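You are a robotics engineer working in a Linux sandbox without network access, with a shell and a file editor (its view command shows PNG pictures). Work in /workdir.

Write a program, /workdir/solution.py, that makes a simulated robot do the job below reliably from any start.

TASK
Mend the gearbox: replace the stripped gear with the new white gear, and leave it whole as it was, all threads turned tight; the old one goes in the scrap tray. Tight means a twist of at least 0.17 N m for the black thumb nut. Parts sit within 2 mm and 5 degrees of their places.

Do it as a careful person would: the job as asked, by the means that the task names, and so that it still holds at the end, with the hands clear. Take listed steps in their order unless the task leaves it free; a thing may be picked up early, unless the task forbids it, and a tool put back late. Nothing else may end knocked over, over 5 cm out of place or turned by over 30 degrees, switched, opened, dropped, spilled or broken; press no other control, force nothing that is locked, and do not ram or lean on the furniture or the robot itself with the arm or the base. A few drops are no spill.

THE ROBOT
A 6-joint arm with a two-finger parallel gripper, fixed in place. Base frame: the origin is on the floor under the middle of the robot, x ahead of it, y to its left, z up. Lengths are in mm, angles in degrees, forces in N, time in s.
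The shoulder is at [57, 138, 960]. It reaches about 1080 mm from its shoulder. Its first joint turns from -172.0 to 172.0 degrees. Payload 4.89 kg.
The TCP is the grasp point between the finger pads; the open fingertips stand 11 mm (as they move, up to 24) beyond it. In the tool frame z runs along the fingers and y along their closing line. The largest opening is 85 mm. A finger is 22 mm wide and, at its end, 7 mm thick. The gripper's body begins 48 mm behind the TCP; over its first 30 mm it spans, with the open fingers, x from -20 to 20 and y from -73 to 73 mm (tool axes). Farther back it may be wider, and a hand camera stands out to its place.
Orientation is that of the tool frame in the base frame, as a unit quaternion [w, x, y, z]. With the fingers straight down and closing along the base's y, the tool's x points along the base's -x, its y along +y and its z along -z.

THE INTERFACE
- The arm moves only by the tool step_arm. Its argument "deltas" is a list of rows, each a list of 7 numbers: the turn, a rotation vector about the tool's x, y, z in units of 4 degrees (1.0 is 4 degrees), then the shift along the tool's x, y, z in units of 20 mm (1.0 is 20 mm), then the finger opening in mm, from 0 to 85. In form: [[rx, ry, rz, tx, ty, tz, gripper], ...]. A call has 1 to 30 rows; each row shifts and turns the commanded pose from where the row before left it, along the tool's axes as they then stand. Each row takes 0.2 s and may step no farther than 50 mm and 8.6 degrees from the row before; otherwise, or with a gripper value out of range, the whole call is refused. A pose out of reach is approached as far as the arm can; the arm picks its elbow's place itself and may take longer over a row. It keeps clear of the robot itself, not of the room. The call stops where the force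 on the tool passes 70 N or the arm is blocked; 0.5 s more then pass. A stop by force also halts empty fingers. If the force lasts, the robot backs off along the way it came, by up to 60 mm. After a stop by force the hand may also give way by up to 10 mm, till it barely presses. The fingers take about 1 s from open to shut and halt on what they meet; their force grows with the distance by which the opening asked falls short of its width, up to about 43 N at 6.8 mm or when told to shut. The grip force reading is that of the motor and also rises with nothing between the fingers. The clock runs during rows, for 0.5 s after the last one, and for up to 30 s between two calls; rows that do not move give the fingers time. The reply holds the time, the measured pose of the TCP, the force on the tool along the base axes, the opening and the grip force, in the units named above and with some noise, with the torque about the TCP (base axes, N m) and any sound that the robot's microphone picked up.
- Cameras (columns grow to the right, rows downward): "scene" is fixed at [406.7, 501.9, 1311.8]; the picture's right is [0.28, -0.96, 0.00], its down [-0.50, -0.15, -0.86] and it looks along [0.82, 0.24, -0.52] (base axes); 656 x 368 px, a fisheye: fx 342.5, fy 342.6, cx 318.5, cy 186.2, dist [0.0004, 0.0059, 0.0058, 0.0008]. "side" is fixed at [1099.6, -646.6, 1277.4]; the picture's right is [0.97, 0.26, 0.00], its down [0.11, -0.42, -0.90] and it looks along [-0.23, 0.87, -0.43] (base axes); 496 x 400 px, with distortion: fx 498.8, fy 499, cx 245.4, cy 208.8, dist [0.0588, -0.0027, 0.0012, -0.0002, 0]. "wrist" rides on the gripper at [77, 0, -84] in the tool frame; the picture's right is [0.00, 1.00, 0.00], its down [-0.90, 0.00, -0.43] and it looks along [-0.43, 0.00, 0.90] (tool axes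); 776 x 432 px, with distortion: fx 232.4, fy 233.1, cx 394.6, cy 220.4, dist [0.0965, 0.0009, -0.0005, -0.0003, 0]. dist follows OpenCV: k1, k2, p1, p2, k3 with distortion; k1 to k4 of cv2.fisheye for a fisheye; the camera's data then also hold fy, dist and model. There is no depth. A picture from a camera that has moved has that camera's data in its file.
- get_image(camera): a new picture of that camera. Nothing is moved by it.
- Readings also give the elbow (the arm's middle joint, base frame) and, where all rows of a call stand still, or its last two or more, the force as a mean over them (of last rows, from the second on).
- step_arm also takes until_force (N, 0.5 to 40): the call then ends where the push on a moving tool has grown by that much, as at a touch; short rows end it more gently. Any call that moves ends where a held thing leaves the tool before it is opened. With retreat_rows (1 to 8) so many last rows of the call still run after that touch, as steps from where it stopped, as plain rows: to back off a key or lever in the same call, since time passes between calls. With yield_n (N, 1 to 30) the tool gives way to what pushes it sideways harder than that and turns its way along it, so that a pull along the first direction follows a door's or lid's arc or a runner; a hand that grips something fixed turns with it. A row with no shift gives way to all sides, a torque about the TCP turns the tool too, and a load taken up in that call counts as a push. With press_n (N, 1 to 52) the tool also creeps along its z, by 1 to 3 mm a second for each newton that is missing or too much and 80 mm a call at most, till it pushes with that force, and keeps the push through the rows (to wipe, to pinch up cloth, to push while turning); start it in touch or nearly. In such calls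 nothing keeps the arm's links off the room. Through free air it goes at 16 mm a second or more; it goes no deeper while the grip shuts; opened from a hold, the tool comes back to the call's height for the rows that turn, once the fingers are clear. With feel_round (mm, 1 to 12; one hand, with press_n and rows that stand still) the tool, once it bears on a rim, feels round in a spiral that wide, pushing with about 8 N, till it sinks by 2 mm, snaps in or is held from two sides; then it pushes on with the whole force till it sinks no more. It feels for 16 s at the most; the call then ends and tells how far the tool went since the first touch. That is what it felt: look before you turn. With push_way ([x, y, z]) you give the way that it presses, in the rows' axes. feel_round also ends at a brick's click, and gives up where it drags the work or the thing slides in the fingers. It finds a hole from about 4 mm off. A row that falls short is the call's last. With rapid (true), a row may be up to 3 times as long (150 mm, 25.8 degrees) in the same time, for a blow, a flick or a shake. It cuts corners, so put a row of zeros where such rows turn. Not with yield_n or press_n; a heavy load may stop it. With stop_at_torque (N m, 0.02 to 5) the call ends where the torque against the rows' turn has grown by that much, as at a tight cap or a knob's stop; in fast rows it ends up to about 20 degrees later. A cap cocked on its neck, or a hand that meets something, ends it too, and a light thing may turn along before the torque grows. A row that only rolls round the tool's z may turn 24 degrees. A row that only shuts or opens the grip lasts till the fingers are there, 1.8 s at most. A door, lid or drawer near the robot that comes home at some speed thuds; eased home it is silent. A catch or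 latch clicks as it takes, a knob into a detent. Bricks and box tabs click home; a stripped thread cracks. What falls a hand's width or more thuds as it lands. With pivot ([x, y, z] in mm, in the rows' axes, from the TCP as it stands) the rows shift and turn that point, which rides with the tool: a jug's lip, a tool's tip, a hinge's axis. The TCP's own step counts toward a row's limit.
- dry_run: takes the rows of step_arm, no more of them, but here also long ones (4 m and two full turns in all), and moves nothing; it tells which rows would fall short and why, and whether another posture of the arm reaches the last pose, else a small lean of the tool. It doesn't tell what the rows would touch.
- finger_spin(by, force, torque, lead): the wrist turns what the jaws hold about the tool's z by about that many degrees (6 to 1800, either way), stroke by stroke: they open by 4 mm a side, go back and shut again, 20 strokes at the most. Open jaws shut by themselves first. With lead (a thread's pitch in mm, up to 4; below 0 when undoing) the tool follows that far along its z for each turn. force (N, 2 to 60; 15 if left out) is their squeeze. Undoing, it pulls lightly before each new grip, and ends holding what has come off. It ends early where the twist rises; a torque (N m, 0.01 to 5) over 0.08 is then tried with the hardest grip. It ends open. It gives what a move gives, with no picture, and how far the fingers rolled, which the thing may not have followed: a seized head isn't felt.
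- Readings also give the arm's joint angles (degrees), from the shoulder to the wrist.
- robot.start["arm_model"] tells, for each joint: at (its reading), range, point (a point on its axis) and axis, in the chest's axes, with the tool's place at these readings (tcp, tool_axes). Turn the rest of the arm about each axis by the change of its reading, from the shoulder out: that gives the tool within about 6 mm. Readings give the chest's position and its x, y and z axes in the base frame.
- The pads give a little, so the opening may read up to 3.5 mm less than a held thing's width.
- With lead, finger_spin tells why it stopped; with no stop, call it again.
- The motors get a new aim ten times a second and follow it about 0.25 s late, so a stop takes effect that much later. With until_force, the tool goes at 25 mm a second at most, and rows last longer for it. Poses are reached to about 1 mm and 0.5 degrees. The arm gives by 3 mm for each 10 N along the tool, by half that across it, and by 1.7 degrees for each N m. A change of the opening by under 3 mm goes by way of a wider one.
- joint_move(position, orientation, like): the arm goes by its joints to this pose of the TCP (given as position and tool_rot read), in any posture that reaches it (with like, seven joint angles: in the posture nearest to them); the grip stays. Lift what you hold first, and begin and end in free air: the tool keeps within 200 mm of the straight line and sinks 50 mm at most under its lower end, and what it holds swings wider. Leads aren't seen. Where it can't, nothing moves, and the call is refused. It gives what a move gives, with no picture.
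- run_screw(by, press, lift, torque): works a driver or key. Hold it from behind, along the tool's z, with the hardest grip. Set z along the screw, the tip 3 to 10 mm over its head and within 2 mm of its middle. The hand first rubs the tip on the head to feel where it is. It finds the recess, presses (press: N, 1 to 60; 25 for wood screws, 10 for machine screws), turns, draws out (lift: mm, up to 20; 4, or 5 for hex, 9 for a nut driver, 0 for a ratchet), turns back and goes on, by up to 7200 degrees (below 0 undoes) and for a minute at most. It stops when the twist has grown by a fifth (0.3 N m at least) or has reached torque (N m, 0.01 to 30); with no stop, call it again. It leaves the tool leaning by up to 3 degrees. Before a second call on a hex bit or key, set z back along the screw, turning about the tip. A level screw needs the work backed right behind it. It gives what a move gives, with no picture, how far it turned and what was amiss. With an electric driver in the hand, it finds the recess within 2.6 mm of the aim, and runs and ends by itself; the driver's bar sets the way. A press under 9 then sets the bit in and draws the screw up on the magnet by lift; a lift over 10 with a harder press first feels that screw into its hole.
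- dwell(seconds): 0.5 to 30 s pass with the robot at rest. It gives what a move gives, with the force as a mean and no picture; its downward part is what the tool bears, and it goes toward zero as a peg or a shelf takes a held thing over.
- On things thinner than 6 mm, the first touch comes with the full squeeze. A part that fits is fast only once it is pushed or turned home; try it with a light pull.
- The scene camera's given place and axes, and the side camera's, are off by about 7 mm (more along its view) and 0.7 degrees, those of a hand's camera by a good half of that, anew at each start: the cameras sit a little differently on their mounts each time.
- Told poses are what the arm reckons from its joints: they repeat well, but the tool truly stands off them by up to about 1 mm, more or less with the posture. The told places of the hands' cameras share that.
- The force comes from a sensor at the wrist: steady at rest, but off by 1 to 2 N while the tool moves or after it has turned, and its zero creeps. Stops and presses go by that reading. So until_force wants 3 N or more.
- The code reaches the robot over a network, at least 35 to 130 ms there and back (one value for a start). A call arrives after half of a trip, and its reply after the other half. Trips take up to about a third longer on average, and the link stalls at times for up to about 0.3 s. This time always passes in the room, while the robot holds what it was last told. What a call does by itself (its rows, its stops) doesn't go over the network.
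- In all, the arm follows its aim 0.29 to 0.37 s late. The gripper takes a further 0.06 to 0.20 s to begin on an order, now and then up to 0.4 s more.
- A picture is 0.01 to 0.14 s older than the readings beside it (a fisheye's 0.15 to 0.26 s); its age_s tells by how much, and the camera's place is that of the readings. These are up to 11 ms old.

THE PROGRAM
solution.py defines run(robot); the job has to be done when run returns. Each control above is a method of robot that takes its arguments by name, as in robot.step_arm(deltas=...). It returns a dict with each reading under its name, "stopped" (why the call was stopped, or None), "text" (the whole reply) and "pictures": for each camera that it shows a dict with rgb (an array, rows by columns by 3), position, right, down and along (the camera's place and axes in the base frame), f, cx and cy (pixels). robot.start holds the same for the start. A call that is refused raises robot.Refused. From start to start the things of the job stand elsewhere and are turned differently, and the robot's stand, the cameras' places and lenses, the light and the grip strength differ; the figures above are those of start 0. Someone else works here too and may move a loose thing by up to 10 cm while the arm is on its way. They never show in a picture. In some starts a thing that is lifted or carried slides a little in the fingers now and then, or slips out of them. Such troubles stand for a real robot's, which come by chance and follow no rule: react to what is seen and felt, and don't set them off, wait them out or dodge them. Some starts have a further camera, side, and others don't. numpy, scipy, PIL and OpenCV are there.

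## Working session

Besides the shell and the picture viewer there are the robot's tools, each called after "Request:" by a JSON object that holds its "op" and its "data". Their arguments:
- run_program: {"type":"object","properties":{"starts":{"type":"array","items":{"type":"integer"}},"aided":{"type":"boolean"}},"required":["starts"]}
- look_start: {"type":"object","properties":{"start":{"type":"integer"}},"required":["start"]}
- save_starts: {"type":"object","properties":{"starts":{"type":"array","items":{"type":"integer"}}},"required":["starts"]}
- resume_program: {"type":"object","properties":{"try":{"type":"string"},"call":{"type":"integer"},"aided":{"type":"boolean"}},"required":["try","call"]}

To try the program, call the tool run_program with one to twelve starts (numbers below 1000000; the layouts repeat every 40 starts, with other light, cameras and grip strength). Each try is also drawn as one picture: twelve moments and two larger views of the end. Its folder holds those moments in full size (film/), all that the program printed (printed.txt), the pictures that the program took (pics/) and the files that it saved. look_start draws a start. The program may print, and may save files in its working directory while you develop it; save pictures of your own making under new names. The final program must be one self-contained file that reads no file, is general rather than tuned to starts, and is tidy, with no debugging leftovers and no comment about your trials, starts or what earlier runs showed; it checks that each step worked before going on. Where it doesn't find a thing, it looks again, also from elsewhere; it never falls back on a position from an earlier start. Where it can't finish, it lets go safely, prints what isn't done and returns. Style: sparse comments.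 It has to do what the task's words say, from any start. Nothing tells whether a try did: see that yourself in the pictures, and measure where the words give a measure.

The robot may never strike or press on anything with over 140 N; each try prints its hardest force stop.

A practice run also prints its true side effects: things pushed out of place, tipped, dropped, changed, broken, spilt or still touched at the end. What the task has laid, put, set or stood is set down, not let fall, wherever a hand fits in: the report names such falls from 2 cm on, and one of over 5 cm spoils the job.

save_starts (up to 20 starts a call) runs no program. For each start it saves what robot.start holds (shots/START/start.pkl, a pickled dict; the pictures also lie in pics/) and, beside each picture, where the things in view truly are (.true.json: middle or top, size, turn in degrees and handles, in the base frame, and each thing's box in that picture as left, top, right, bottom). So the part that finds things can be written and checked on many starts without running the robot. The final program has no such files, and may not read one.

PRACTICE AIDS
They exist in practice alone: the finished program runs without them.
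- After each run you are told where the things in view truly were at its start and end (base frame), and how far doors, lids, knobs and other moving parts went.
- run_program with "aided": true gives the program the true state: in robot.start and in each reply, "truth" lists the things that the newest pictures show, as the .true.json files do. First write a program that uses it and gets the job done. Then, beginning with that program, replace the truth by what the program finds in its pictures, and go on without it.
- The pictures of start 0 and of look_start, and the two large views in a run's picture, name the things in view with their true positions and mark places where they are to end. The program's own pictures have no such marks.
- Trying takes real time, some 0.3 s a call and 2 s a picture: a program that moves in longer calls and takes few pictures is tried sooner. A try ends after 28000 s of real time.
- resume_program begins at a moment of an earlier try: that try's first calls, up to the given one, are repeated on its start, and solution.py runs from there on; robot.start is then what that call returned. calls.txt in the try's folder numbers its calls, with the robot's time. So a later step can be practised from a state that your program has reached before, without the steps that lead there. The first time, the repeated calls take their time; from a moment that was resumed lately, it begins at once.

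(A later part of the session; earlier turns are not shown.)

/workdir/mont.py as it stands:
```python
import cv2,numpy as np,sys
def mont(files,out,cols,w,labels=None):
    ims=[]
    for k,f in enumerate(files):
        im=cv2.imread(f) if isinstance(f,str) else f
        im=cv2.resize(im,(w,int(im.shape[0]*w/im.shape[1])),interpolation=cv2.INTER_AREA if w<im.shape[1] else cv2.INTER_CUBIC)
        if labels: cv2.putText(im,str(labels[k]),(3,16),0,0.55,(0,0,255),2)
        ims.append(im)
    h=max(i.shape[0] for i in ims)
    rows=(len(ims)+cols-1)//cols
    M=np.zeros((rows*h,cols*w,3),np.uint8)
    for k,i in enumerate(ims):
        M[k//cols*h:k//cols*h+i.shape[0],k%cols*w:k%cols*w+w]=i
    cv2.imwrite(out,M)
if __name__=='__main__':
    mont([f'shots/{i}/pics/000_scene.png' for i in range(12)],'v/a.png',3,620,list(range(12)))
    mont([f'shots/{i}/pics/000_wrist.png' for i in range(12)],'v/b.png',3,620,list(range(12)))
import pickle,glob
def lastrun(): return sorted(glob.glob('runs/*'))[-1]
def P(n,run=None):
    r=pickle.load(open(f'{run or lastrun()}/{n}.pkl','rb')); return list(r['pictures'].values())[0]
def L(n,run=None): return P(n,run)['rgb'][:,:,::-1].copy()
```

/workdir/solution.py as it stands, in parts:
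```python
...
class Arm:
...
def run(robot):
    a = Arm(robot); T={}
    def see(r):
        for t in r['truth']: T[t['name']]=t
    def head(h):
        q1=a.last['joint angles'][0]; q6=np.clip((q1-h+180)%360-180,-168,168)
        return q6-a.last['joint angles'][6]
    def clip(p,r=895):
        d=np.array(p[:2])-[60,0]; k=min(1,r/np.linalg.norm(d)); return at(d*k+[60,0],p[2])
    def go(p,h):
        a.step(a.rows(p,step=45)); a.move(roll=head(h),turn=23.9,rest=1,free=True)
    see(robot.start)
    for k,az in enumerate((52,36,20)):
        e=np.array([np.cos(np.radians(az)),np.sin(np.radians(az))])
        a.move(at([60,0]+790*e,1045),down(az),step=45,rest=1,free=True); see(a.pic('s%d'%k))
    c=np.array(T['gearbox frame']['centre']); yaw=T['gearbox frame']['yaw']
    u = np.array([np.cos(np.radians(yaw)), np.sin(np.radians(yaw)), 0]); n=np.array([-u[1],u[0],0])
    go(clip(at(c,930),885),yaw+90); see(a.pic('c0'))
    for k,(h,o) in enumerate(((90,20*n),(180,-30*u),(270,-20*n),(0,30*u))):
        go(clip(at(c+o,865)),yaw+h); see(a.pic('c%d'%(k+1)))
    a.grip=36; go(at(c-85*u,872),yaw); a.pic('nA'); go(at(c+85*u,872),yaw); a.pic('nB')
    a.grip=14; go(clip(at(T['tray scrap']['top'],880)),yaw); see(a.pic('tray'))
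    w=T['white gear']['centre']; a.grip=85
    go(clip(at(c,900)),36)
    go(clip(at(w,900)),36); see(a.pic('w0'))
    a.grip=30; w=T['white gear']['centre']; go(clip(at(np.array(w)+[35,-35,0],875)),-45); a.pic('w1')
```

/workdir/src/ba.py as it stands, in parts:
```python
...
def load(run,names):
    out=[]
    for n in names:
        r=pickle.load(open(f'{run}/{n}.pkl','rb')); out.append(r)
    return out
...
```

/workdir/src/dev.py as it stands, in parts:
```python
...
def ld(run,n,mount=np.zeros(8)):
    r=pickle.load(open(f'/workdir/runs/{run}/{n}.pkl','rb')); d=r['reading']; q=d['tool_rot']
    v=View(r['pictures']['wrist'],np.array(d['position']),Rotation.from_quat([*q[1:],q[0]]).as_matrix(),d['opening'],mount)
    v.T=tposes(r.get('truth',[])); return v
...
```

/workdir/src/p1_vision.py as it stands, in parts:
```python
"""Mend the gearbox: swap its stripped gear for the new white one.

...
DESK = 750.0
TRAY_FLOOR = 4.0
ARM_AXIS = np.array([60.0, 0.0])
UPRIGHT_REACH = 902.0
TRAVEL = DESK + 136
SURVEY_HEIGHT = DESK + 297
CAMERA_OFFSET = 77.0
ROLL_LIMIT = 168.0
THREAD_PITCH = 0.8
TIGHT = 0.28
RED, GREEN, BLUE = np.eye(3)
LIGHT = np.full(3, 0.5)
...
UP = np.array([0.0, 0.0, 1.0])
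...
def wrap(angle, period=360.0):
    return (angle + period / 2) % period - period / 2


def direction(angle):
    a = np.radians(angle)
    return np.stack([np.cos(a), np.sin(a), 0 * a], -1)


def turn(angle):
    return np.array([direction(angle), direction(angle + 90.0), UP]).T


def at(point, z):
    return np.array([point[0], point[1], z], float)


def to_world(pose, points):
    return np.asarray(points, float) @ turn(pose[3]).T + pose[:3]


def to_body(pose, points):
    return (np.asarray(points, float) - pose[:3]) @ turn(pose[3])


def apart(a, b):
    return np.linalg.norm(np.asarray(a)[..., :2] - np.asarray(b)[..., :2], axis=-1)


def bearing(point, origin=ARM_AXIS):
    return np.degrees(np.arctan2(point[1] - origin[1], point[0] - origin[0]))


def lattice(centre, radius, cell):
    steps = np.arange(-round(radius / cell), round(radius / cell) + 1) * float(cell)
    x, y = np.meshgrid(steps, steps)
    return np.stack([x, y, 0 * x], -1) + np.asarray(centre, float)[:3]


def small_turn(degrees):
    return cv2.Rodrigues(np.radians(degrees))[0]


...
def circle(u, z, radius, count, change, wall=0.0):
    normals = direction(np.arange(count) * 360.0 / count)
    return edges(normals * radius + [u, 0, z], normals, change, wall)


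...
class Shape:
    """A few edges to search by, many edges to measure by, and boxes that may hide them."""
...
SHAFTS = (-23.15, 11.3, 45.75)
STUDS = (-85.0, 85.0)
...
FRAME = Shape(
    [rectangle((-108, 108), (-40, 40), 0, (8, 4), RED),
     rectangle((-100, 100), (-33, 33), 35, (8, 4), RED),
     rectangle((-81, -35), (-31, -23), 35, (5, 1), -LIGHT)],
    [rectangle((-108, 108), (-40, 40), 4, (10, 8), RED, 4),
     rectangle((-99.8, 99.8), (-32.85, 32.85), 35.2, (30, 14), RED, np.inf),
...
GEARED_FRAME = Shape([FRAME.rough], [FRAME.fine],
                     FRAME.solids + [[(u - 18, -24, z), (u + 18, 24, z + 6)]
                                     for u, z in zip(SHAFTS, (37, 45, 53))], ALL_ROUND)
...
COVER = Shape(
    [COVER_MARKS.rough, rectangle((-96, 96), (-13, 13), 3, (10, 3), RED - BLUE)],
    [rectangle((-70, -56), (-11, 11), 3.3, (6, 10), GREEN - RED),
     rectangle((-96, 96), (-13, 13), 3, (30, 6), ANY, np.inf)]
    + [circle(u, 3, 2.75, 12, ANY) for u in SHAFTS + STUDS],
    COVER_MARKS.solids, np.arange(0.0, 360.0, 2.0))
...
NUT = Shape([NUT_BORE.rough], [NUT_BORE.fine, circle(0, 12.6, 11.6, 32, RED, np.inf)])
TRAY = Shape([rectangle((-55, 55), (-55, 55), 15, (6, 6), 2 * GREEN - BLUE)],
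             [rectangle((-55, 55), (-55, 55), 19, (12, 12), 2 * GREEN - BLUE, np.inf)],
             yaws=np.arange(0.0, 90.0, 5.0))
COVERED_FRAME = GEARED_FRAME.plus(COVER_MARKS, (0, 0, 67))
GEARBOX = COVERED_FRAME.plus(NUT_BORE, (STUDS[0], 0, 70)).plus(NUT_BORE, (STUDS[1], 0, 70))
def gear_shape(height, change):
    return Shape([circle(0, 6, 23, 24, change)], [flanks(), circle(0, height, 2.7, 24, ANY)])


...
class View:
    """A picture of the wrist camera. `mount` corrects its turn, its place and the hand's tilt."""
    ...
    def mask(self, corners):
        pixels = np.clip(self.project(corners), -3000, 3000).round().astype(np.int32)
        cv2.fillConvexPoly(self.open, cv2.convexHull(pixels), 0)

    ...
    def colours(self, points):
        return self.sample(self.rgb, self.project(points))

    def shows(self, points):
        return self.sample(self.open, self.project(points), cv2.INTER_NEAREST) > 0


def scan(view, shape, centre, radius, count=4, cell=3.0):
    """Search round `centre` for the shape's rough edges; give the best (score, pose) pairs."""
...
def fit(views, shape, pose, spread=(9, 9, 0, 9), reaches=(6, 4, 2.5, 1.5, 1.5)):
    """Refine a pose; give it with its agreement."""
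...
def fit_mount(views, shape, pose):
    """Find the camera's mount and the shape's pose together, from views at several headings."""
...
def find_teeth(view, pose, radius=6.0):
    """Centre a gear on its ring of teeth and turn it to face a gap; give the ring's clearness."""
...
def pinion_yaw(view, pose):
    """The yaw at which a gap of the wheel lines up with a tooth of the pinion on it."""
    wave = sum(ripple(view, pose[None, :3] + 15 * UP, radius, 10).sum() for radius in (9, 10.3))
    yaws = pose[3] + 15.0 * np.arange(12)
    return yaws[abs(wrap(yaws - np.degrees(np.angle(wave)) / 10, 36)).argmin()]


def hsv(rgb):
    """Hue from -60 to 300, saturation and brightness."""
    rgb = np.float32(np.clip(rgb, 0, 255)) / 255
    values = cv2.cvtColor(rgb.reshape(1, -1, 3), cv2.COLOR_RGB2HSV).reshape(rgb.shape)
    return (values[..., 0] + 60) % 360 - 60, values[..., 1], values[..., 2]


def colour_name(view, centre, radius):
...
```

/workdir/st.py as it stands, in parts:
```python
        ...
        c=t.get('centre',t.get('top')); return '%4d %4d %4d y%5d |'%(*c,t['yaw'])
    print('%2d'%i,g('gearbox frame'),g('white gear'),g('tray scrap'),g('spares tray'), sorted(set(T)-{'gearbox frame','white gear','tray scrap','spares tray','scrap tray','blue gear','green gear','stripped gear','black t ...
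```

View /workdir/v/a.png

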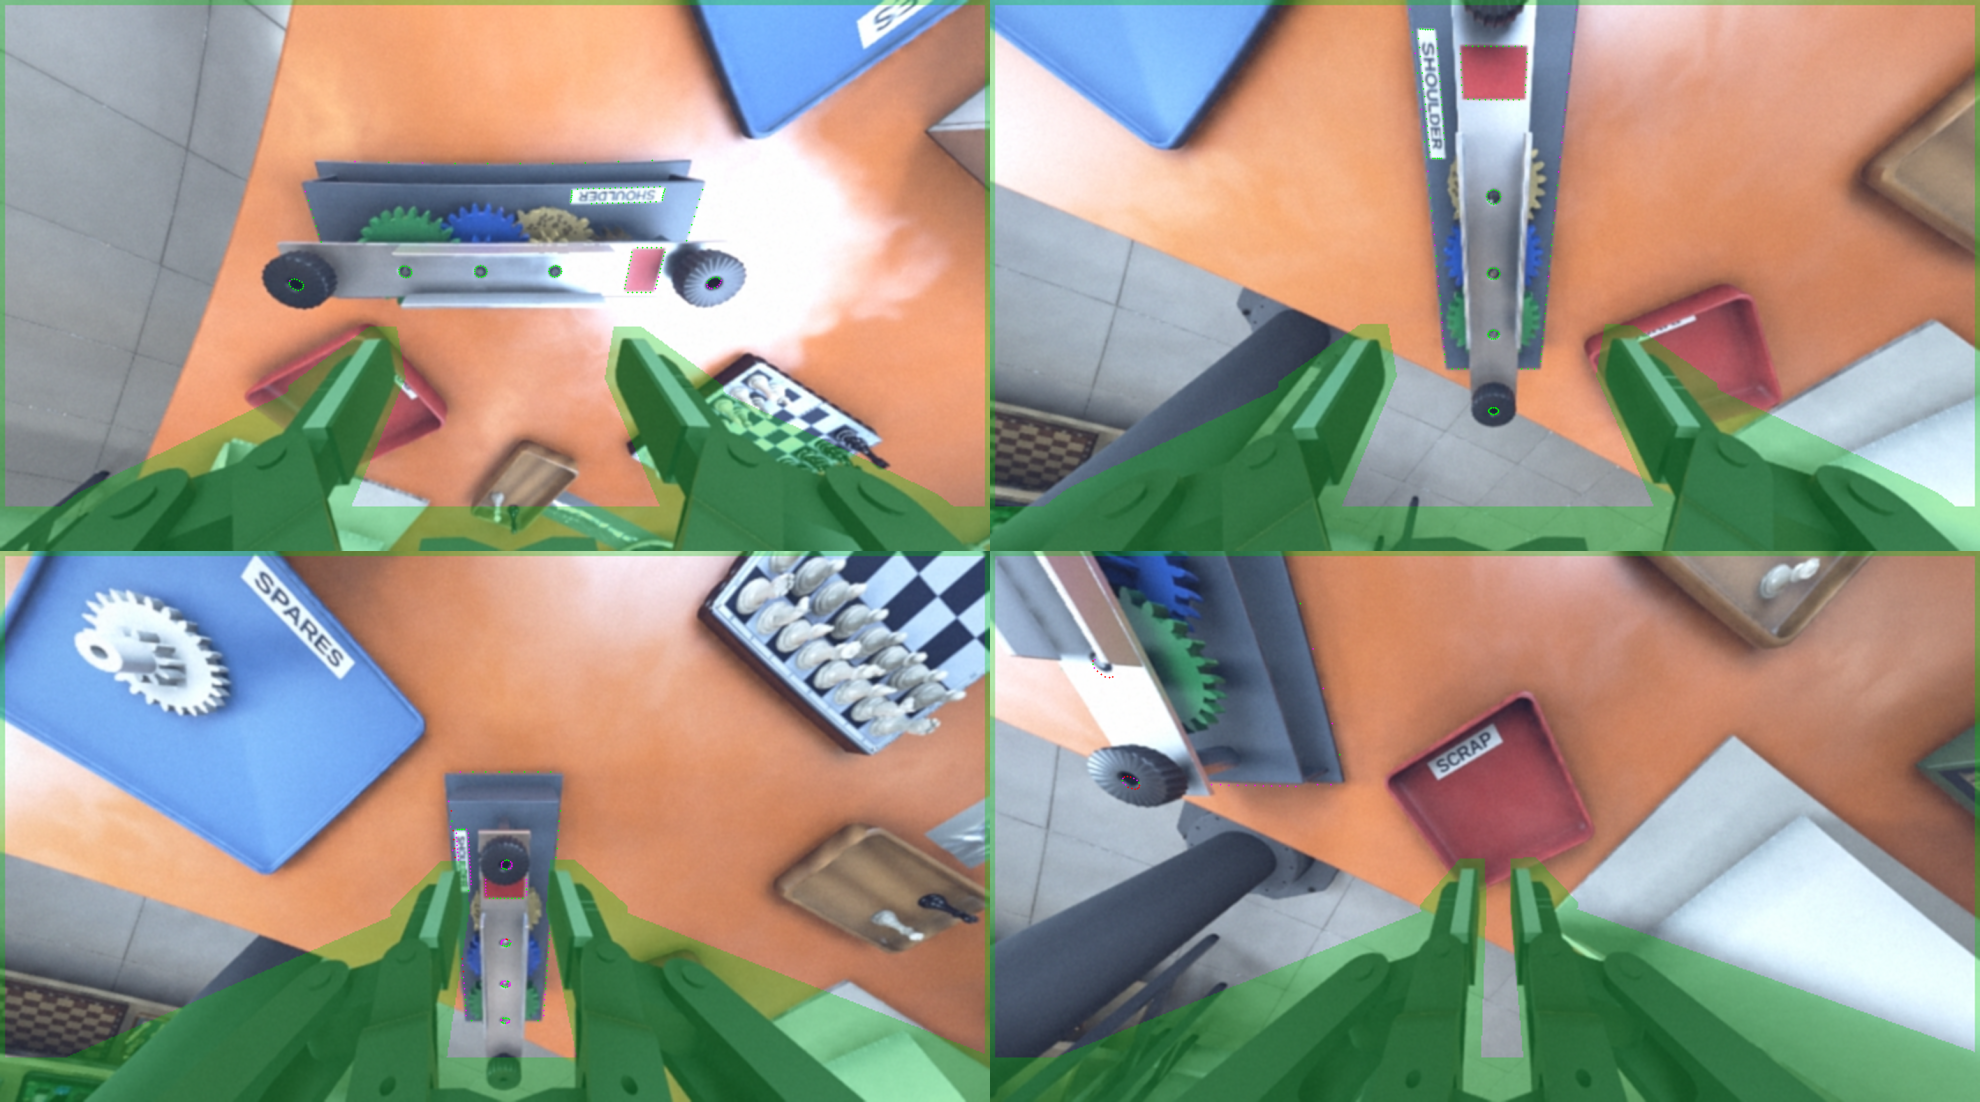

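```bash
cd /workdir && cat > src/p2_arm.py <<'E'


# The arm

class Stuck(Exception):
    """The job can't go on."""


class Lost(Exception):
    """The part isn't in the fingers."""


class Askew(Exception):
    """The part sits badly in the fingers and wants a new grip."""


def hand_axes(heading, lean=0.0):
    """Fingers down, the camera trailing `heading`, the tips leaning toward it."""
    return turn(heading) @ np.diag([-1.0, 1.0, -1.0]) @ small_turn([0.0, -lean, 0.0])


def heading_of(axes):
    return np.degrees(np.arctan2(-axes[0, 1], axes[1, 1]))


def rotation_between(start, end):
    return Rotation.from_matrix(start.T @ end).as_rotvec(degrees=True)


class Arm:
    """Moves in base coordinates, and keeps track of the pose that it has commanded."""

    def __init__(self, robot):
        self.robot = robot
        self.jaws = 85.0
        self.read(robot.start)
        self.aim, self.aim_axes = self.place, self.axes

    def read(self, reply):
        self.place = np.array(reply["position"], float)
        self.axes = Rotation.from_quat(np.roll(reply["tool_rot"], -1)).as_matrix()
        self.heading = heading_of(self.axes)
        self.force = np.array(reply.get("mean force", reply["contact_force"]), float)
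        self.opening = reply["opening"]
        self.wrist = reply["joint angles"][-1]

    def send(self, rows, **limits):
        """Run rows; tell whether something stopped them."""
        for first in range(0, len(rows), 30):
            reply = self.robot.step_arm(deltas=rows[first:first + 30], **limits)
            self.read(reply)
            if reply["stopped"] or "out of reach" in reply["text"]:
                self.aim, self.aim_axes = self.place, self.axes
                if "left the tool" in reply["text"]:
                    raise Lost
                if reply["stopped"] and not limits:
                    raise Stuck(f"the arm was stopped: {reply['stopped']}")
                return bool(reply["stopped"])
        return False

    def rest(self, count):
        return [[0.0] * 6 + [self.jaws]] * count

    def rows(self, shift=(0, 0, 0), spin=(0, 0, 0), stride=35.0, swing=8.0):
        count = int(np.ceil(max(np.linalg.norm(shift) / stride, np.linalg.norm(spin) / swing, 1)))
        spin = np.divide(spin, count)
        rows = []
        for step in np.diff(np.outer(np.arange(count + 1) / count, shift).round(1), axis=0):
            rows.append([*(spin / 4).tolist(), *(step @ self.aim_axes / 20).tolist(), self.jaws])
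            self.aim, self.aim_axes = self.aim + step, self.aim_axes @ small_turn(spin)
        return rows

    def roll(self, angle, rise=0.0, swing=23.9, **limits):
        return self.send(self.rows(rise * UP, (0, 0, angle), swing=swing), **limits)

    def wrist_for(self, place, heading):
        """The last joint's angle with the hand at that place and heading."""
        return wrap(self.wrist + bearing(place) - bearing(self.place) + self.heading - heading)

    def go(self, place, heading, lean=0.0):
        """Up, across and down, rolling the way that the wrist allows."""
        if place[2] > self.aim[2] + 1:
            self.level(place[2])
        wrist = self.wrist_for(place, heading)
        heading += wrist - np.clip(wrist, -ROLL_LIMIT, ROLL_LIMIT)
        start = heading_of(self.aim_axes)
        roll = self.wrist_for(place, heading) - self.wrist - bearing(place) + bearing(self.place)
        roll += wrap(start - heading - roll)
        count = int(apart(place, self.aim) / 35) + 1
        on_the_way = np.clip(roll, -7.5 * count, 7.5 * count)
        origin = self.aim
        first_lean = np.degrees(np.arcsin(self.aim_axes[:, 2] @ direction(start)))
        rows = []
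        if lean and abs(roll - on_the_way) > 0.1:
            rows += self.rows(spin=(0, 0, roll - on_the_way), swing=23.9)
            start, roll = start - roll + on_the_way, on_the_way
        for share in np.arange(1, count + 1) / count:
            axes = hand_axes(start - share * on_the_way, first_lean + share * (lean - first_lean))
            point = origin + share * (at(place, origin[2]) - origin)
            rows += self.rows(point - self.aim, rotation_between(self.aim_axes, axes), 45, 8.4)
        if abs(roll - on_the_way) > 0.1:
            rows += self.rows(spin=(0, 0, roll - on_the_way), swing=23.9)
        self.send(rows + self.rows(place - self.aim) + self.rest(1))

    def level(self, z, stride=25.0):
        self.send(self.rows((z - self.aim[2]) * UP, stride=stride))

    def lower(self, z, stride=1.0, force=4.0):
        """Go down to `z` or to a touch; tell whether it touched."""
        return self.send(self.rows((z - self.aim[2]) * UP, stride=stride), until_force=force)

    def settle(self, target, axes, point=(0, 0, 0), lever=10.0):
        """Nudge until the readings put `point` of the hand on `target`."""
        for _ in range(4):
            miss = target - self.place - self.axes @ point
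            twist = rotation_between(self.axes, axes)
            if apart(miss, (0, 0)) + lever * abs(np.radians(twist[2])) < 0.3 + lever / 600:
                break
            self.send(self.rows(0.8 * miss, 0.7 * twist) + self.rest(1))

    def grip(self, opening):
        self.jaws = float(opening)
        self.send(self.rest(1))

    def feel(self, rise=0.0):
        """Rise a little and give the steady upward force on the hand."""
        self.send(self.rows(rise * UP) + self.rest(4))
        return self.force[2]
E
cat > src/p3_job.py <<'E'


# The desk

class Desk:
    """A map of where the bare desk was seen, and where something tall may stand."""

    CELL = 4.0
    RADIUS = 1100.0

    def __init__(self):
        size = 2 * round(self.RADIUS / self.CELL) + 1
        self.bare = np.zeros((size, size), np.uint8)
        self.low = np.zeros((size, size), np.uint8)

    def cells(self, points):
        index = (np.asarray(points)[..., :2] - ARM_AXIS + self.RADIUS) / self.CELL
        return np.clip(np.rint(index), 0, len(self.bare) - 1).astype(np.int32)

    def value(self, grid, points):
        cells = self.cells(points)
        return grid[cells[..., 1], cells[..., 0]]

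    def add(self, view):
        middle = self.cells(view.hand) * self.CELL + ARM_AXIS - self.RADIUS
        points = lattice(at(middle, DESK), 400, self.CELL)
        hue, saturation, brightness = hsv(view.colours(points))
        shown = view.shows(points)
        orange = shown & (hue > 12) & (hue < 34) & (saturation > 0.42)
        if not orange.any():
            return
        orange &= brightness > 0.72 * np.median(brightness[orange])
        trays = shown & ((hue < 12) | (abs(hue - 212) < 10)) & (saturation > 0.35)
        cells = self.cells(points)
        for grid, seen in ((self.bare, orange), (self.low, orange | trays)):
            grid[cells[..., 1], cells[..., 0]] |= cv2.morphologyEx(
                np.uint8(seen), cv2.MORPH_OPEN, np.ones((4, 4)))

    def paint(self, grid, pose, half, value):
        corners = [(a * half[0], b * half[1], 0) for a, b in ((1, 1), (1, -1), (-1, -1), (-1, 1))]
        cv2.fillConvexPoly(grid, self.cells(to_world(pose, corners)), value)

    def room(self, grid):
        return cv2.distanceTransform(grid, cv2.DIST_L2, 5) * self.CELL


# The job

class Part:
    """`seat` is its foot in the gearbox; `grip` is how far over its foot the hand holds it."""

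    def __init__(self, name, shape, seat, height, half, width, grip, colour=None):
        self.name, self.shape, self.colour = name, shape, colour
        self.seat = np.array([seat[0], 0.0, seat[1]])
        self.height, self.half, self.width, self.grip = height, half, width, grip
        self.seated = True
        self.pose = None
        self.in_hand = np.zeros(3)
        self.twist = 0.0
        self.phase = 0.0


def gear(name, colour, change, shaft, grip):
    height = 29.0 - 8 * shaft
    return Part(name, gear_shape(height, change), (SHAFTS[shaft], 66 - height),
                height, (26, 26), 14, grip, colour)


class Job:
    def __init__(self, robot):
        self.robot, self.arm, self.desk = robot, Arm(robot), Desk()
        self.mount = np.zeros(8)
        self.frame = self.tray = self.held = None
        self.nuts = [Part("thumb nut", NUT, (u, 70), 12.6, (12, 12), 24, 27) for u in STUDS]
        self.cover = Part("cover", COVER, (0, 67), 3, (96, 13), 26, 26.5)
        self.green = gear("green gear", "green", RED, 2, 31.5)
        self.blue = gear("blue gear", "blue", RED, 1, 39.5)
        self.old = gear("stripped gear", "tan", RED - GREEN, 0, 42)
        self.white = gear("white gear", "grey", -GREEN, 0, 42)
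        self.white.seated = False
        self.white.seat = self.old.seat
        self.parts = self.nuts + [self.cover, self.green, self.blue, self.old, self.white]

    def steps(self):
        out = self.nuts + [self.cover, self.green, self.blue]
        return ([("find the gearbox, the scrap tray and the white gear", self.prepare, ())]
                + [(f"take off the {p.name}", self.transfer, (p, self.park)) for p in out]
                + [("scrap the stripped gear", self.transfer, (self.old, self.scrap))]
                + [(f"fit the {p.name}", self.transfer, (p, self.fit_part))
                   for p in [self.white] + out[::-1]]
                + [("check the finished work", self.inspect, ())])

    # Looking

    def look(self):
        arm = self.arm
        picture = self.robot.get_image(camera="wrist")["pictures"]["wrist"]
        return View(picture, arm.place, arm.axes, arm.opening, self.mount)

    def tall_room(self):
        low = self.desk.low.copy()
        for part in self.parts:
            if part.pose is not None and not part.seated:
                self.desk.paint(low, part.pose, np.add(part.half, 12), 1)
        if self.tray is not None:
            self.desk.paint(low, self.tray, (64, 64), 1)
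        low = cv2.morphologyEx(low, cv2.MORPH_CLOSE, np.ones((7, 7)))
        self.desk.paint(low, self.frame, (108, 40), 0)
        return self.desk.room(low)

    def crowding(self, room, places, heading):
        """How close the hand and its camera come to tall things at these places."""
        spots = (((0, 48), 35, 1.0), ((0, -48), 35, 1.0), ((-85, 0), 50, 0.4))
        return sum(weight * np.maximum(need - self.desk.value(
            room, places + turn(heading) @ (*spot, 0)), 0) for spot, need, weight in spots)

    def best_heading(self, point, headings, offset=0.0, penalty=0.0):
        room, costs = self.tall_room(), []
        for heading in headings:
            place = point[:3] + offset * direction(heading)
            wrist = self.arm.wrist_for(place, heading)
            costs.append(self.crowding(room, place, heading) + abs(wrist - self.arm.wrist) / 40
                         + 10 * max(abs(wrist) - 160, 0)
                         + 10 * max(apart(place, ARM_AXIS) - UPRIGHT_REACH + 20, 0))
        return headings[np.argmin(np.add(costs, penalty))]

    def look_from(self, place, heading, lean=0.0):
        reach = UPRIGHT_REACH + 4 * lean - 0.45 * max(place[2] - TRAVEL, 0)
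        excess = max(apart(place, ARM_AXIS) - reach, 0)
        self.arm.go(place - excess * direction(bearing(place)), heading, lean)
        return self.look()

    def look_down(self, point, z=TRAVEL):
        heading = self.best_heading(point, np.arange(0.0, 360.0, 15.0), CAMERA_OFFSET)
        return self.look_from(at(point, z) + CAMERA_OFFSET * direction(heading), heading)

    def survey(self, wide=False):
        stops = (((58, 760), (46, 810), (35, 690), (22, 790)) if not wide else
                 ((10, 700), (28, 600), (34, 820), (52, 600), (66, 800), (75, 680)))
        for angle, radius in stops:
            view = self.look_from(at(ARM_AXIS, SURVEY_HEIGHT) + radius * direction(angle), angle)
            self.desk.add(view)
            yield view

    def frame_shape(self):
        if all(nut.seated for nut in self.nuts):
            return GEARBOX
        if self.cover.seated:
            return COVERED_FRAME
        return GEARED_FRAME if self.old.seated or self.white.seated else FRAME

    def spot_frame(self, view, centre, radius):
        shape = self.frame_shape()
        for _, pose in scan(view, shape, at(centre, DESK), radius, 2):
            pose, score = fit([view], shape, pose, (9, 9, 2, 9))
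            if score > 0.65 and view.shows(pose[None, :3])[0]:
                yield score, np.r_[pose[:2], DESK, pose[3]]

    def spot_tray(self, view, centre, radius):
        for rough, pose in scan(view, TRAY, at(centre, DESK), radius):
            pose, score = fit([view], TRAY, pose)
            if rough + score > 1.1 and colour_name(view, pose[:3] + 4 * UP, 36) == "red":
                yield rough + score, pose

    def spot_part(self, part, view, centre, radius):
        for rough, pose in scan(view, part.shape, at(centre, DESK + 2), radius, 6):
            if part.colour:
                pose, score = find_teeth(view, pose)
                if score > 0.45 and colour_name(view, pose[:3] + 6 * UP, 18) == part.colour:
                    yield score, pose
            elif rough > 0.45:
                pose, score = fit([view], part.shape, pose)
                if score > 0.6 and colour_name(view, pose[:3] + part.height * UP, 7) == "grey":
                    yield score, pose

    def search(self, name, spot, near):
        """Look down where a thing was, then from higher up, then all over the desk."""
        def close_look(point):
            view = self.look_down(point)
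            found = [(score - apart(pose, point) / 200, pose)
                     for score, pose in spot(view, point, 120)]
            return view, max(found, key=lambda item: item[0])[1] if found else None

        def leads():
            yield near
            for step in ((0, 0), (-70, 0), (0, -70)):
                view = self.look_from(at(near[:2] + step, SURVEY_HEIGHT), bearing(near))
                yield from (pose for _, pose in spot(view, near, 240))
            for wide in (False, True):
                for view in self.survey(wide):
                    yield from (pose for _, pose in spot(view, view.hand, 300))

        for point in leads():
            for _ in range(3):
                view, pose = close_look(point)
                if pose is None:
                    break
                if apart(pose, point) < 15:
                    return view, pose
                point = pose
        raise Stuck(f"the {name} is nowhere in sight")

    def prepare(self):
        spotters = (self.spot_frame, self.spot_tray,
                    lambda *where: self.spot_part(self.white, *where))
        found = [[], [], []]
        for wide in (False, True):
            for view in self.survey(wide):
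                for hits, spot in zip(found, spotters):
                    hits += spot(view, view.hand, 300)
            if all(found):
                break
        else:
            raise Stuck("they aren't all in sight")
        self.frame, self.tray, self.white.pose = (
            max(hits, key=lambda item: item[0])[1] for hits in found)
        self.calibrate()

    def calibrate(self):
        """Measure the gearbox and the camera's mount from views all round."""
        for _ in range(3):
            self.frame = self.search("gearbox", self.spot_frame, self.frame)[1]
            stops = [(to_world(self.frame, (u, 0, z)), self.frame[3] + angle) for u, z, angle in
                     ((-85, 120, 0), (85, 120, 0), (0, 115, 90), (0, 190, 90),
                      (85, 120, 180), (-85, 120, 180), (0, 115, 270))]
            stops.sort(key=lambda stop: self.arm.wrist_for(self.frame, stop[1]))
            views = [self.look_from(*stop) for stop in stops]
            mount, pose, score = fit_mount(views, GEARBOX, self.frame)
            if score > 0.6:
                self.mount, self.frame = mount, pose
                return
        raise Stuck("the views of the gearbox don't agree")

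    def work_heading(self):
        yaw = self.frame[3]
        return yaw if abs(self.arm.wrist_for(self.frame, yaw)) < 150 else yaw + 180

    def track_frame(self):
        """Measure the gearbox from over its far end, where a picture shows it whole."""
        for _ in range(3):
            heading = self.work_heading()
            view = self.look_from(at(self.frame, TRAVEL) + 55 * direction(heading), heading)
            pose, score = fit([view], self.frame_shape(), self.frame, (9, 9, 0.3, 9))
            if score > 0.6 and apart(pose, self.frame) < 4:
                self.frame = np.r_[pose[:2], DESK, pose[3]]
                return view
            self.frame = self.search("gearbox", self.spot_frame, self.frame)[1]
        raise Stuck("the gearbox can't be measured")

    def frame_stands(self, view):
        if self.held:
            (u, v), pose = np.add(self.held.half, 2), self.held_pose(self.held)
            view.mask(to_world(pose, [(a * u, b * v, z) for a in (-1, 1) for b in (-1, 1)
                                      for z in (0, 14)]))
        pose, score = fit([view], self.frame_shape(), self.frame, (0.5, 0.5, 0.3, 0.3), (3, 1.5))
        return score > 0.5 and apart(pose, self.frame) < 1.2

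    def held_pose(self, part):
        arm = self.arm
        return np.r_[arm.place + arm.axes @ part.in_hand, arm.heading + part.twist]

    def measure_held(self, part, view, pose):
        """Where the part is between the fingers, which fix its height."""
        if part is self.cover:
            return fit([view], COVER, pose, (3, 3, 0, 2), (5, 3, 1.5, 1.5))
        bore = [circle(0, part.height, 2.65, 24, 2 * LIGHT)]
        centres = lattice(pose[:3] + part.height * UP, 4, 0.4).reshape(-1, 1, 3)
        rays = direction(np.arange(0.0, 360.0, 30.0))
        rise = (view.colours(centres + 4 * rays) - view.colours(centres + 1.5 * rays)).sum(2)
        middle = centres[np.sort(rise, axis=1)[:, :8].sum(1).argmax(), 0]
        pose, score = fit([view], Shape(bore, bore), np.r_[middle[:2], pose[2:]],
                          (3, 3, 0, 0), (2, 1.5))
        if part.colour:
            pose[3] = find_teeth(view, pose, 0.0)[0][3]
        return pose, score

    # Taking

    def close_on(self, part):
        self.arm.grip(0)
        if not part.width - 4.5 < self.arm.opening < part.width + 2:
            raise Lost
        self.held = part

    def note_grip(self, part, pose):
        arm = self.arm
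        pose, score = self.measure_held(part, self.look(), pose)
        part.in_hand = (pose[:3] - arm.place) @ arm.axes
        part.twist = pose[3] - arm.heading
        return pose

    def reach_down(self, part, place, axes):
        arm = self.arm
        arm.level(place[2] + 20)
        arm.settle(place + 20 * UP, axes, lever=part.half[0])
        if arm.lower(place[2], 3, 8) and arm.place[2] > place[2] + 2:
            raise Lost

    def take_out(self, part):
        arm = self.arm
        arm.jaws = part.width + 14.0
        for _ in range(3):
            self.track_frame()
            heading = self.work_heading()
            pose = np.r_[to_world(self.frame, part.seat), self.frame[3]]
            if self.frame_stands(self.look_from(at(pose, TRAVEL - 14), heading)):
                break
        if part in self.nuts:
            arm.roll(ROLL_LIMIT - arm.wrist)
            heading = heading_of(arm.aim_axes)
        self.reach_down(part, pose[:3] + part.grip * UP, hand_axes(heading))
        self.close_on(part)
        part.pose = self.note_grip(part, pose)
        if apart(part.pose, pose) < 1:
            part.seat[:2] = to_body(self.frame, part.pose[:3])[:2]
        if part in self.nuts:
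            self.unscrew(part)
        part.seated = False
        arm.send(arm.rows((78 - part.seat[2]) * UP, stride=4), until_force=15)
        arm.level(TRAVEL)

    def regrip_nut(self, nut, wrist, z):
        arm = self.arm
        self.held = None
        arm.grip(nut.width + 9)
        arm.roll(wrist - arm.wrist, z - arm.aim[2])
        self.close_on(nut)

    def on_thread(self):
        """A light pull tells whether the nut is held by its stud."""
        before = self.arm.feel()
        return before - self.arm.feel(2.0) > 1.8

    def unscrew(self, nut):
        arm = self.arm
        z, risen = arm.aim[2], 0.0
        while risen < 9:
            angle = ROLL_LIMIT + arm.wrist
            risen += THREAD_PITCH * angle / 360
            arm.roll(-angle, z + risen + 0.6 - arm.aim[2])
            if risen > 4 and not self.on_thread():
                return
            self.regrip_nut(nut, ROLL_LIMIT, z + risen)
        raise Stuck("the nut doesn't come off")

    def pick_heading(self, part):
        pose = part.pose
        if part is self.cover:
            return self.best_heading(pose, pose[3] + np.array([0.0, 180.0]), penalty=[0, 30])
        turns = np.arange(0.0, 360.0, 15.0)
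        penalty = abs(wrap(turns, 36)) if part in (self.white, self.blue) else 0
        return self.best_heading(pose, pose[3] + turns, penalty=penalty)

    def pick_up(self, part):
        arm = self.arm
        arm.jaws = part.width + 16.0
        view, pose = self.search(part.name, lambda *where: self.spot_part(part, *where), part.pose)
        if part in (self.white, self.blue):
            pose[3] = pinion_yaw(view, pose)
        part.pose = pose
        excess = apart(pose, ARM_AXIS) - UPRIGHT_REACH
        lean = min(4 + excess / 4, 35) if excess > 0 else 0.0
        heading = bearing(pose) if lean else self.pick_heading(part)
        axes = hand_axes(heading, lean)
        offset = (part.grip - 20 + lean / 10) * UP - 20 * axes[:, 2]
        above = self.look_from(at(pose[:3] + offset, TRAVEL - 14), heading, lean)
        pose, score = fit([view, above], part.shape, pose, (9, 9, 9, 3), (2.5, 2, 1.5, 1.5))
        if score < 0.4:
            raise Lost
        part.pose = pose
        self.reach_down(part, pose[:3] + offset, axes)
        self.close_on(part)
        self.note_grip(part, pose)
        arm.level(TRAVEL)
        if lean:
            raise Askew

    # Putting

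    def let_go(self, part):
        self.held = None
        self.arm.grip(part.width + 14)
        self.arm.level(max(TRAVEL, self.arm.aim[2]))

    def set_down(self, part, floor):
        arm = self.arm
        z = floor + arm.place[2] - self.held_pose(part)[2]
        arm.level(z + 30)
        if not (arm.lower(z + 3, 3) or arm.lower(z - 5)):
            raise Lost
        part.pose = self.held_pose(part)
        self.let_go(part)

    def parking_place(self, part, lean):
        bare = self.desk.bare.copy()
        for other in self.parts:
            if not other.seated and other is not part:
                self.desk.paint(bare, other.pose, np.add(other.half, 10), 0)
        self.desk.paint(bare, self.frame, (116, 48), 0)
        self.desk.paint(bare, self.tray, (58, 58), 0)
        floor, tall = self.desk.room(bare), self.tall_room()
        seat = to_world(self.frame, part.seat)
        places = lattice(at(seat, DESK), 450, 6).reshape(-1, 3)
        places = places[abs(apart(places, ARM_AXIS) - 660) < 210]
        length, width = part.half
        needs = [((u, 0, 0), width + 18) for u in np.linspace(width - length, length - width, 9)]
        needs += [((0, v, 0), 24) for v in (-part.width, part.width)]
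        options = []
        for angle in (0,) if lean else range(-90, 90, 15):
            heading = self.arm.heading if lean else self.work_heading() + angle
            if abs(self.arm.wrist_for(seat, heading)) < 140 or lean:
                spare = np.min([self.desk.value(floor, places + turn(heading) @ spot) - need
                                for spot, need in needs], axis=0)
                cost = (apart(places, seat) + 6 * self.crowding(tall, places, heading)
                        + abs(angle) / 4 - 3 * np.minimum(spare, 15) + 1e4 * (spare < 0))
                options.append((cost.min(), np.r_[places[cost.argmin()], heading]))
        cost, pose = min(options, key=lambda item: item[0])
        if cost > 5e3:
            raise Stuck("there's no free place on the desk")
        return pose

    def park(self, part):
        arm = self.arm
        lean = np.degrees(np.arccos(min(-arm.aim_axes[2, 2], 1)))
        lean *= lean > 3
        place = self.parking_place(part, lean)
        arm.go(at(place, TRAVEL), place[3], lean)
        self.look()
        self.set_down(part, DESK)

    def scrap(self, part):
        self.tray = self.search("scrap tray", self.spot_tray, self.tray)[1]
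        heading = self.best_heading(self.tray, np.arange(0.0, 360.0, 15.0))
        excess = np.clip(apart(self.tray, ARM_AXIS) - UPRIGHT_REACH, 0, 18)
        place = at(self.tray, TRAVEL) - excess * direction(bearing(self.tray))
        excess = apart(place, ARM_AXIS) - UPRIGHT_REACH
        lean = excess / 4 if excess > 1 else 0.0
        self.look_from(place, bearing(place) if lean else heading, lean)
        self.set_down(part, DESK + TRAY_FLOOR)

    def bring_over(self, part):
        """Carry the part over its seat and measure how it sits in the fingers."""
        arm = self.arm
        period = 15 if part.colour else 360
        for _ in range(3):
            heading = self.work_heading()
            if part not in self.nuts:
                heading += wrap(self.frame[3] + part.phase - part.twist - heading, period)
            view = self.look_from(at(to_world(self.frame, part.seat), TRAVEL), heading)
            expected = self.held_pose(part)
            pose, score = self.measure_held(part, view, expected)
            if score < 0.4 or apart(pose, expected) > 0.8:
                raise Askew
            if self.frame_stands(view):
                break
            self.track_frame()
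        return heading

    def fit_part(self, part):
        arm = self.arm
        heading = self.bring_over(part)
        seat = to_world(self.frame, part.seat)
        hang = part.in_hand[2]
        tips = DESK + (70.5 if part.colour else 76)
        arm.level(tips + hang + 6)
        nudges = [np.zeros(3)] + [r * direction(heading + a) for r, angles in (
            (0.9, (0, 180, 90, 270)), (1.7, (0, 180, 45, 135, 225, 315))) for a in angles]
        for nudge in nudges:
            arm.level(tips + hang + 3)
            arm.settle(at(seat + nudge, tips + 3), hand_axes(heading), part.in_hand, part.half[0])
            if part in self.nuts:
                if self.start_nut(part, seat):
                    self.tighten(part, seat)
                    break
            elif not arm.lower(tips + hang - 5):
                self.push_home(part, seat, heading)
                break
        else:
            arm.level(TRAVEL)
            raise Askew
        part.seated = True
        self.let_go(part)

    def push_home(self, part, seat, heading):
        """Slide the part down; turn a gear by little steps until its teeth go in."""
        arm = self.arm
        z = seat[2] + part.in_hand[2]
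        for angle in (0, 2.5, -2.5, 5, -5, 7.5, 1.2, -1.2, 3.7, -3.7, 6.2, -6.2):
            angle *= bool(part.colour)
            arm.send(arm.rows(spin=rotation_between(arm.aim_axes, hand_axes(heading + angle))))
            arm.lower(z + 9, 3, 6) if arm.aim[2] > z + 12 else None
            arm.lower(z - 4, 1.2, 5)
            if arm.place[2] < z + 1.8:
                break
            arm.level(arm.aim[2] + 2)
        else:
            arm.level(TRAVEL, 5)
            raise Askew
        follower = {self.white: self.blue, self.blue: self.green}.get(part)
        if follower:
            follower.phase = -wrap(arm.heading + part.twist - self.frame[3], 36) * 10 / 24

    def start_nut(self, nut, seat):
        arm = self.arm
        z = seat[2] + nut.in_hand[2]
        arm.lower(z + 1, 0.7, 3)
        arm.feel(-1.2)
        arm.feel(1.2)
        self.regrip_nut(nut, -ROLL_LIMIT, arm.aim[2])
        arm.feel(-1.0)
        arm.roll(2 * ROLL_LIMIT, -0.7, stop_at_torque=0.25)
        arm.feel(1.2)
        return self.on_thread()

    def tighten(self, nut, seat):
        arm = self.arm
        home = seat[2] + nut.in_hand[2]
        z = arm.aim[2] - 2.3
        for _ in range(10):
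            self.regrip_nut(nut, -ROLL_LIMIT, z)
            third = 2 * ROLL_LIMIT / 3
            if any(arm.roll(third, -THREAD_PITCH * third / 360, stop_at_torque=0.11)
                   for _ in range(3)):
                self.regrip_nut(nut, min(arm.wrist, 60), home)
                if arm.roll(75, swing=2.5, stop_at_torque=TIGHT):
                    return
            z = max(arm.aim[2], home)
        raise Stuck("the nut doesn't get tight")

    def transfer(self, part, put):
        for _ in range(5):
            try:
                try:
                    self.take_out(part) if part.seated else self.pick_up(part)
                    return put(part)
                except Askew:
                    self.park(part)
            except Lost:
                if self.held:
                    part.pose = self.held_pose(part)
                self.let_go(part)
        raise Stuck("it keeps getting away")

    def inspect(self):
        self.arm.jaws = 85.0
        self.track_frame()


def run(robot):
    job = Job(robot)
    steps = job.steps()
    try:
        while steps:
            _, action, arguments = steps[0]
            action(*arguments)
            steps.pop(0)
    except (Stuck, robot.Refused) as trouble:
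        print(f"Stopped: {trouble}. Not done: " + "; ".join(step[0] for step in steps))
    job.arm.level(TRAVEL + 60)
E
cat > src/hook.py <<'E'


# ---- dev hook
import pickle as _pk, os as _os, sys as _sys, traceback as _tb
_run = run
_S = dict(n=0, t=0, pic=0, truth={})
_log = open('log.txt', 'w', buffering=1)
np.set_printoptions(suppress=True, precision=2, linewidth=200)
def _f(x):
    if isinstance(x, Part): return x.name + ('%+d' % x.seat[0] if 'nut' in x.name else '')
    if isinstance(x, View): return 'v%s' % getattr(x, 'n', '?')
    if isinstance(x, (tuple, list)): return '(' + ' '.join(map(_f, x)) + ')'
    if isinstance(x, (float, np.floating)): return '%.2f' % x
    if isinstance(x, Shape): return 'S%d' % len(x.fine)
    if callable(x): return getattr(x, '__name__', 'f')
    return str(x)
def L(*a): print('%d %.0f' % (_S['n'], _S['t']), *map(_f, a), file=_log)
class _Robot:
    def __init__(s, r): s.r = r; s.start = r.start; s.Refused = r.Refused
    def __getattr__(s, k):
        def call(**kw):
            rep = getattr(s.r, k)(**kw); _S['n'] += 1
            if k == 'get_image':
                _S['rep'] = rep
                for t in rep.get('truth', []):
                    nm = t['name']
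                    if 'foot_top_z' in t and any(w in nm for w in ('gear', 'nut', 'tray')):
                        v = (*t['centre'][:2], t['foot_top_z'][0], t['yaw'], t.get('tilt'))
                        if v not in _S['truth'].setdefault(nm, [])[-2 if 'nut' in nm else -1:]: _S['truth'][nm].append(v); L('   TRUE', nm, str(v))
            else:
                _S['t'] = rep['time_s']
                L('      .', _sys._getframe(2).f_code.co_name, len(kw.get('deltas', ())), rep['position'], 'q6', rep['joint angles'][-1], 'F', str(rep.get('mean force', rep['contact_force'])), 'T', str(rep['ft_torque']), 'o', rep['opening'], rep['grasp_force'], rep['stopped'] or '', 'REACH' if 'out of reach' in rep['text'] else '', *[x for x in rep['text'].split('\n') if 'sound' in x or 'heard' in x])
            return rep
        return call
def _trace(owner, name):
    f = owner[name] if isinstance(owner, dict) else getattr(owner, name)
    def g(*a, **k):
        b = [x for x in a if not isinstance(x, (Job, Arm))]
        if name in _OUTER: L('>', name, *b)
        try: r = f(*a, **k)
        except Exception as e:
            if not getattr(e, 'told', 0):
                e.told = 1; w = '%s %s@%s:%d %s' % (type(e).__name__, e, name, _tb.extract_tb(e.__traceback__)[1].lineno, _f(b[:1])); L('!!', w); print(_S['n'], w)
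            raise
        if r is not None: L('  =', name, *b[:3], '->', r)
        return r
    g.__name__ = name
    owner.__setitem__(name, g) if isinstance(owner, dict) else setattr(owner, name, g)
_QUIET = ('__init__', 'steps', 'look', 'tall_room', 'crowding', 'best_heading', 'look_from', 'look_down', 'survey', 'frame_shape', 'work_heading', 'held_pose', 'pick_heading', 'seat_pose', 'places')
_OUTER = ('transfer', 'take_out', 'pick_up', 'park', 'scrap', 'fit_part', 'search', 'inspect', 'push_home', 'tighten', 'unscrew')
for _n, _v in list(vars(Job).items()):
    if callable(_v) and _n not in _QUIET and not _n.startswith('spot'): _trace(Job, _n)
for _n in ('fit', 'fit_mount', 'pinion_yaw'): _trace(globals(), _n)
_look = Job.look
def _look2(s):
    v = _look(s); v.n = _S['n']; r = _S['rep']; p = dict(r['pictures']['wrist']); p['rgb'] = cv2.imencode('.png', p['rgb'])[1]
    _pk.dump((p, s.arm.place, s.arm.axes, s.arm.opening, s.mount, r.get('truth', [])), open('v%d.pkl' % v.n, 'wb')); return v
Job.look = _look2
_steps = Job.steps
def _steps2(s):
    st = _steps(s)
    def wrapped(k, f):
        def g(*a):
            d = {n: v for n, v in vars(s).items() if isinstance(v, np.ndarray)}
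            _pk.dump((d, vars(s.desk), [{n: v for n, v in vars(p).items() if not isinstance(v, (Shape, View))} for p in s.parts]), open('state%d.pkl' % k, 'wb')); L('STEP', k); return f(*a)
        return g
    st = [(n, wrapped(k, f), a) for k, (n, f, a) in enumerate(st)]
    if _RESUME:
        d, desk, parts = _pk.load(open('/workdir/runs/%s/state%d.pkl' % _RESUME[:2], 'rb')); vars(s).update(d); vars(s.desk).update(desk)
        for p, q in zip(s.parts, parts): vars(p).update({k: q[k] for k in ('seat', 'seated', 'pose', 'phase') if k in q})
        s.arm.jaws = min(85.0, float(s.arm.opening)); st = st[_RESUME[1]:_RESUME[2]]
    return st[:_UPTO]
Job.steps = _steps2
def run(robot):
    cv2.setNumThreads(1)
    _run(_Robot(robot)); print('end', _S['n'], _S['t'])
E
cat > build.py <<'E'
import sys,glob
# build.py clean | build.py dev [upto] | build.py dev RUN STEP END ; extra file via env X
import os
s=''.join(open(f).read() for f in sorted(glob.glob('/workdir/src/p[0-9]_*.py')))
a=sys.argv[1:]
if a[0]=='dev':
    s+='\n_RESUME=%r\n_UPTO=%r\n'%((a[1],int(a[2]),int(a[3])) if len(a)>2 else None,int(a[1]) if len(a)==2 else None)+open('/workdir/src/hook.py').read()
    if os.environ.get('X'): s+=open(os.environ['X']).read()
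compile(s,'s','exec'); open('/workdir/solution.py','w').write(s)
E
python build.py dev
```

```text
(no output)
```

Request:
{"op": "run_program", "data": {"starts": [3], "aided": true}}

```text
start 3: the program ran to its end; ended at 695 s after 438 calls; force stops 0; side effects: none; picture: runs/015_start3/film.png
truly, at the start (base frame, mm): gearbox frame middle [748.0, 446.0, 788.0], turned -44.0 degrees; gearbox cover middle [748.0, 446.0, 824.0], turned -44.0 degrees; white gear middle [567.0, 541.0, 768.0], turned 28.0 degrees; blue gear middle [756.0, 438.0, 805.0], turned -44.0 degrees; green gear middle [781.0, 414.0, 809.0], turned -44.0 degrees; black thumb nut middle [687.0, 505.0, 826.0], turned -44.0 degrees; black thumb nut middle [809.0, 386.0, 826.0], turned -44.0 degrees; stripped gear middle [733.0, 463.0, 801.0], turned -44.0 degrees; tray scrap top [837.0, 199.0, 754.0], turned -43.0 degrees
truly, at the end (base frame, mm): gearbox frame middle [748.0, 445.0, 788.0], turned -44.0 degrees; gearbox cover middle [693.0, 312.0, 757.0], turned -74.0 degrees; white gear middle [731.0, 461.0, 801.0], turned -118.0 degrees; blue gear middle [755.0, 436.0, 805.0], turned -44.0 degrees; green gear middle [869.0, 315.0, 756.0], turned 61.0 degrees; black thumb nut middle [609.0, 407.0, 756.0], turned -106.0 degrees; black thumb nut middle [773.0, 271.0, 756.0], turned -82.0 degrees; stripped gear middle [836.0, 202.0, 768.0], turned -45.0 degrees; tray scrap top [837.0, 199.0, 754.0], turned -43.0 degrees; spare white queen middle [966.0, 338.0, 765.0], turned -45.0 degrees; wooden piece tray middle [952.0, 366.0, 757.0], turned -41.0 degrees; spare black queen middle [990.0, 350.0, 765.0], turned -45.0 degrees; scrap tray middle [837.0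, 199.0, 760.0], turned -43.0 degrees; white rook middle [919.0, 490.0, 770.0], turned -53.0 degrees; white knight middle [908.0, 500.0, 770.0], turned 49.0 degrees; white pawn middle [929.0, 500.0, 768.0], turned -17.0 degrees
truly, parts that move: carton lid turns from 0 (shut) to 150 (open) degrees: -0 at the start, -0 to -0 on the way, -0 at the end; clock lever turns from -4 (shut) to 4 (open) degrees: 3.5 at the start, 3.5 to 3.5 on the way, 3.5 at the end; clock start and pause key slides from 0 (shut) to 2 (open) mm: -0 at the start, -0 to -0 on the way, -0 at the end; clock plus one minute key slides from 0 (shut) to 2 (open) mm: -0 at the start, -0 to -0 on the way, -0 at the end
271 Askew @bring_over:987 (white gear)
345 Askew @bring_over:987 (green gear)
367 Askew @bring_over:987 (green gear)
387 Askew @bring_over:987 (green gear)
409 Askew @bring_over:987 (green gear)
430 Askew @bring_over:987 (green gear)
437 Stuck it keeps getting away@transfer:1076 (green gear)
Stopped: it keeps getting away. Not done: fit the green gear; fit the cover; fit the thumb nut; fit the thumb nut; check the finished work
end 438 695.3
```

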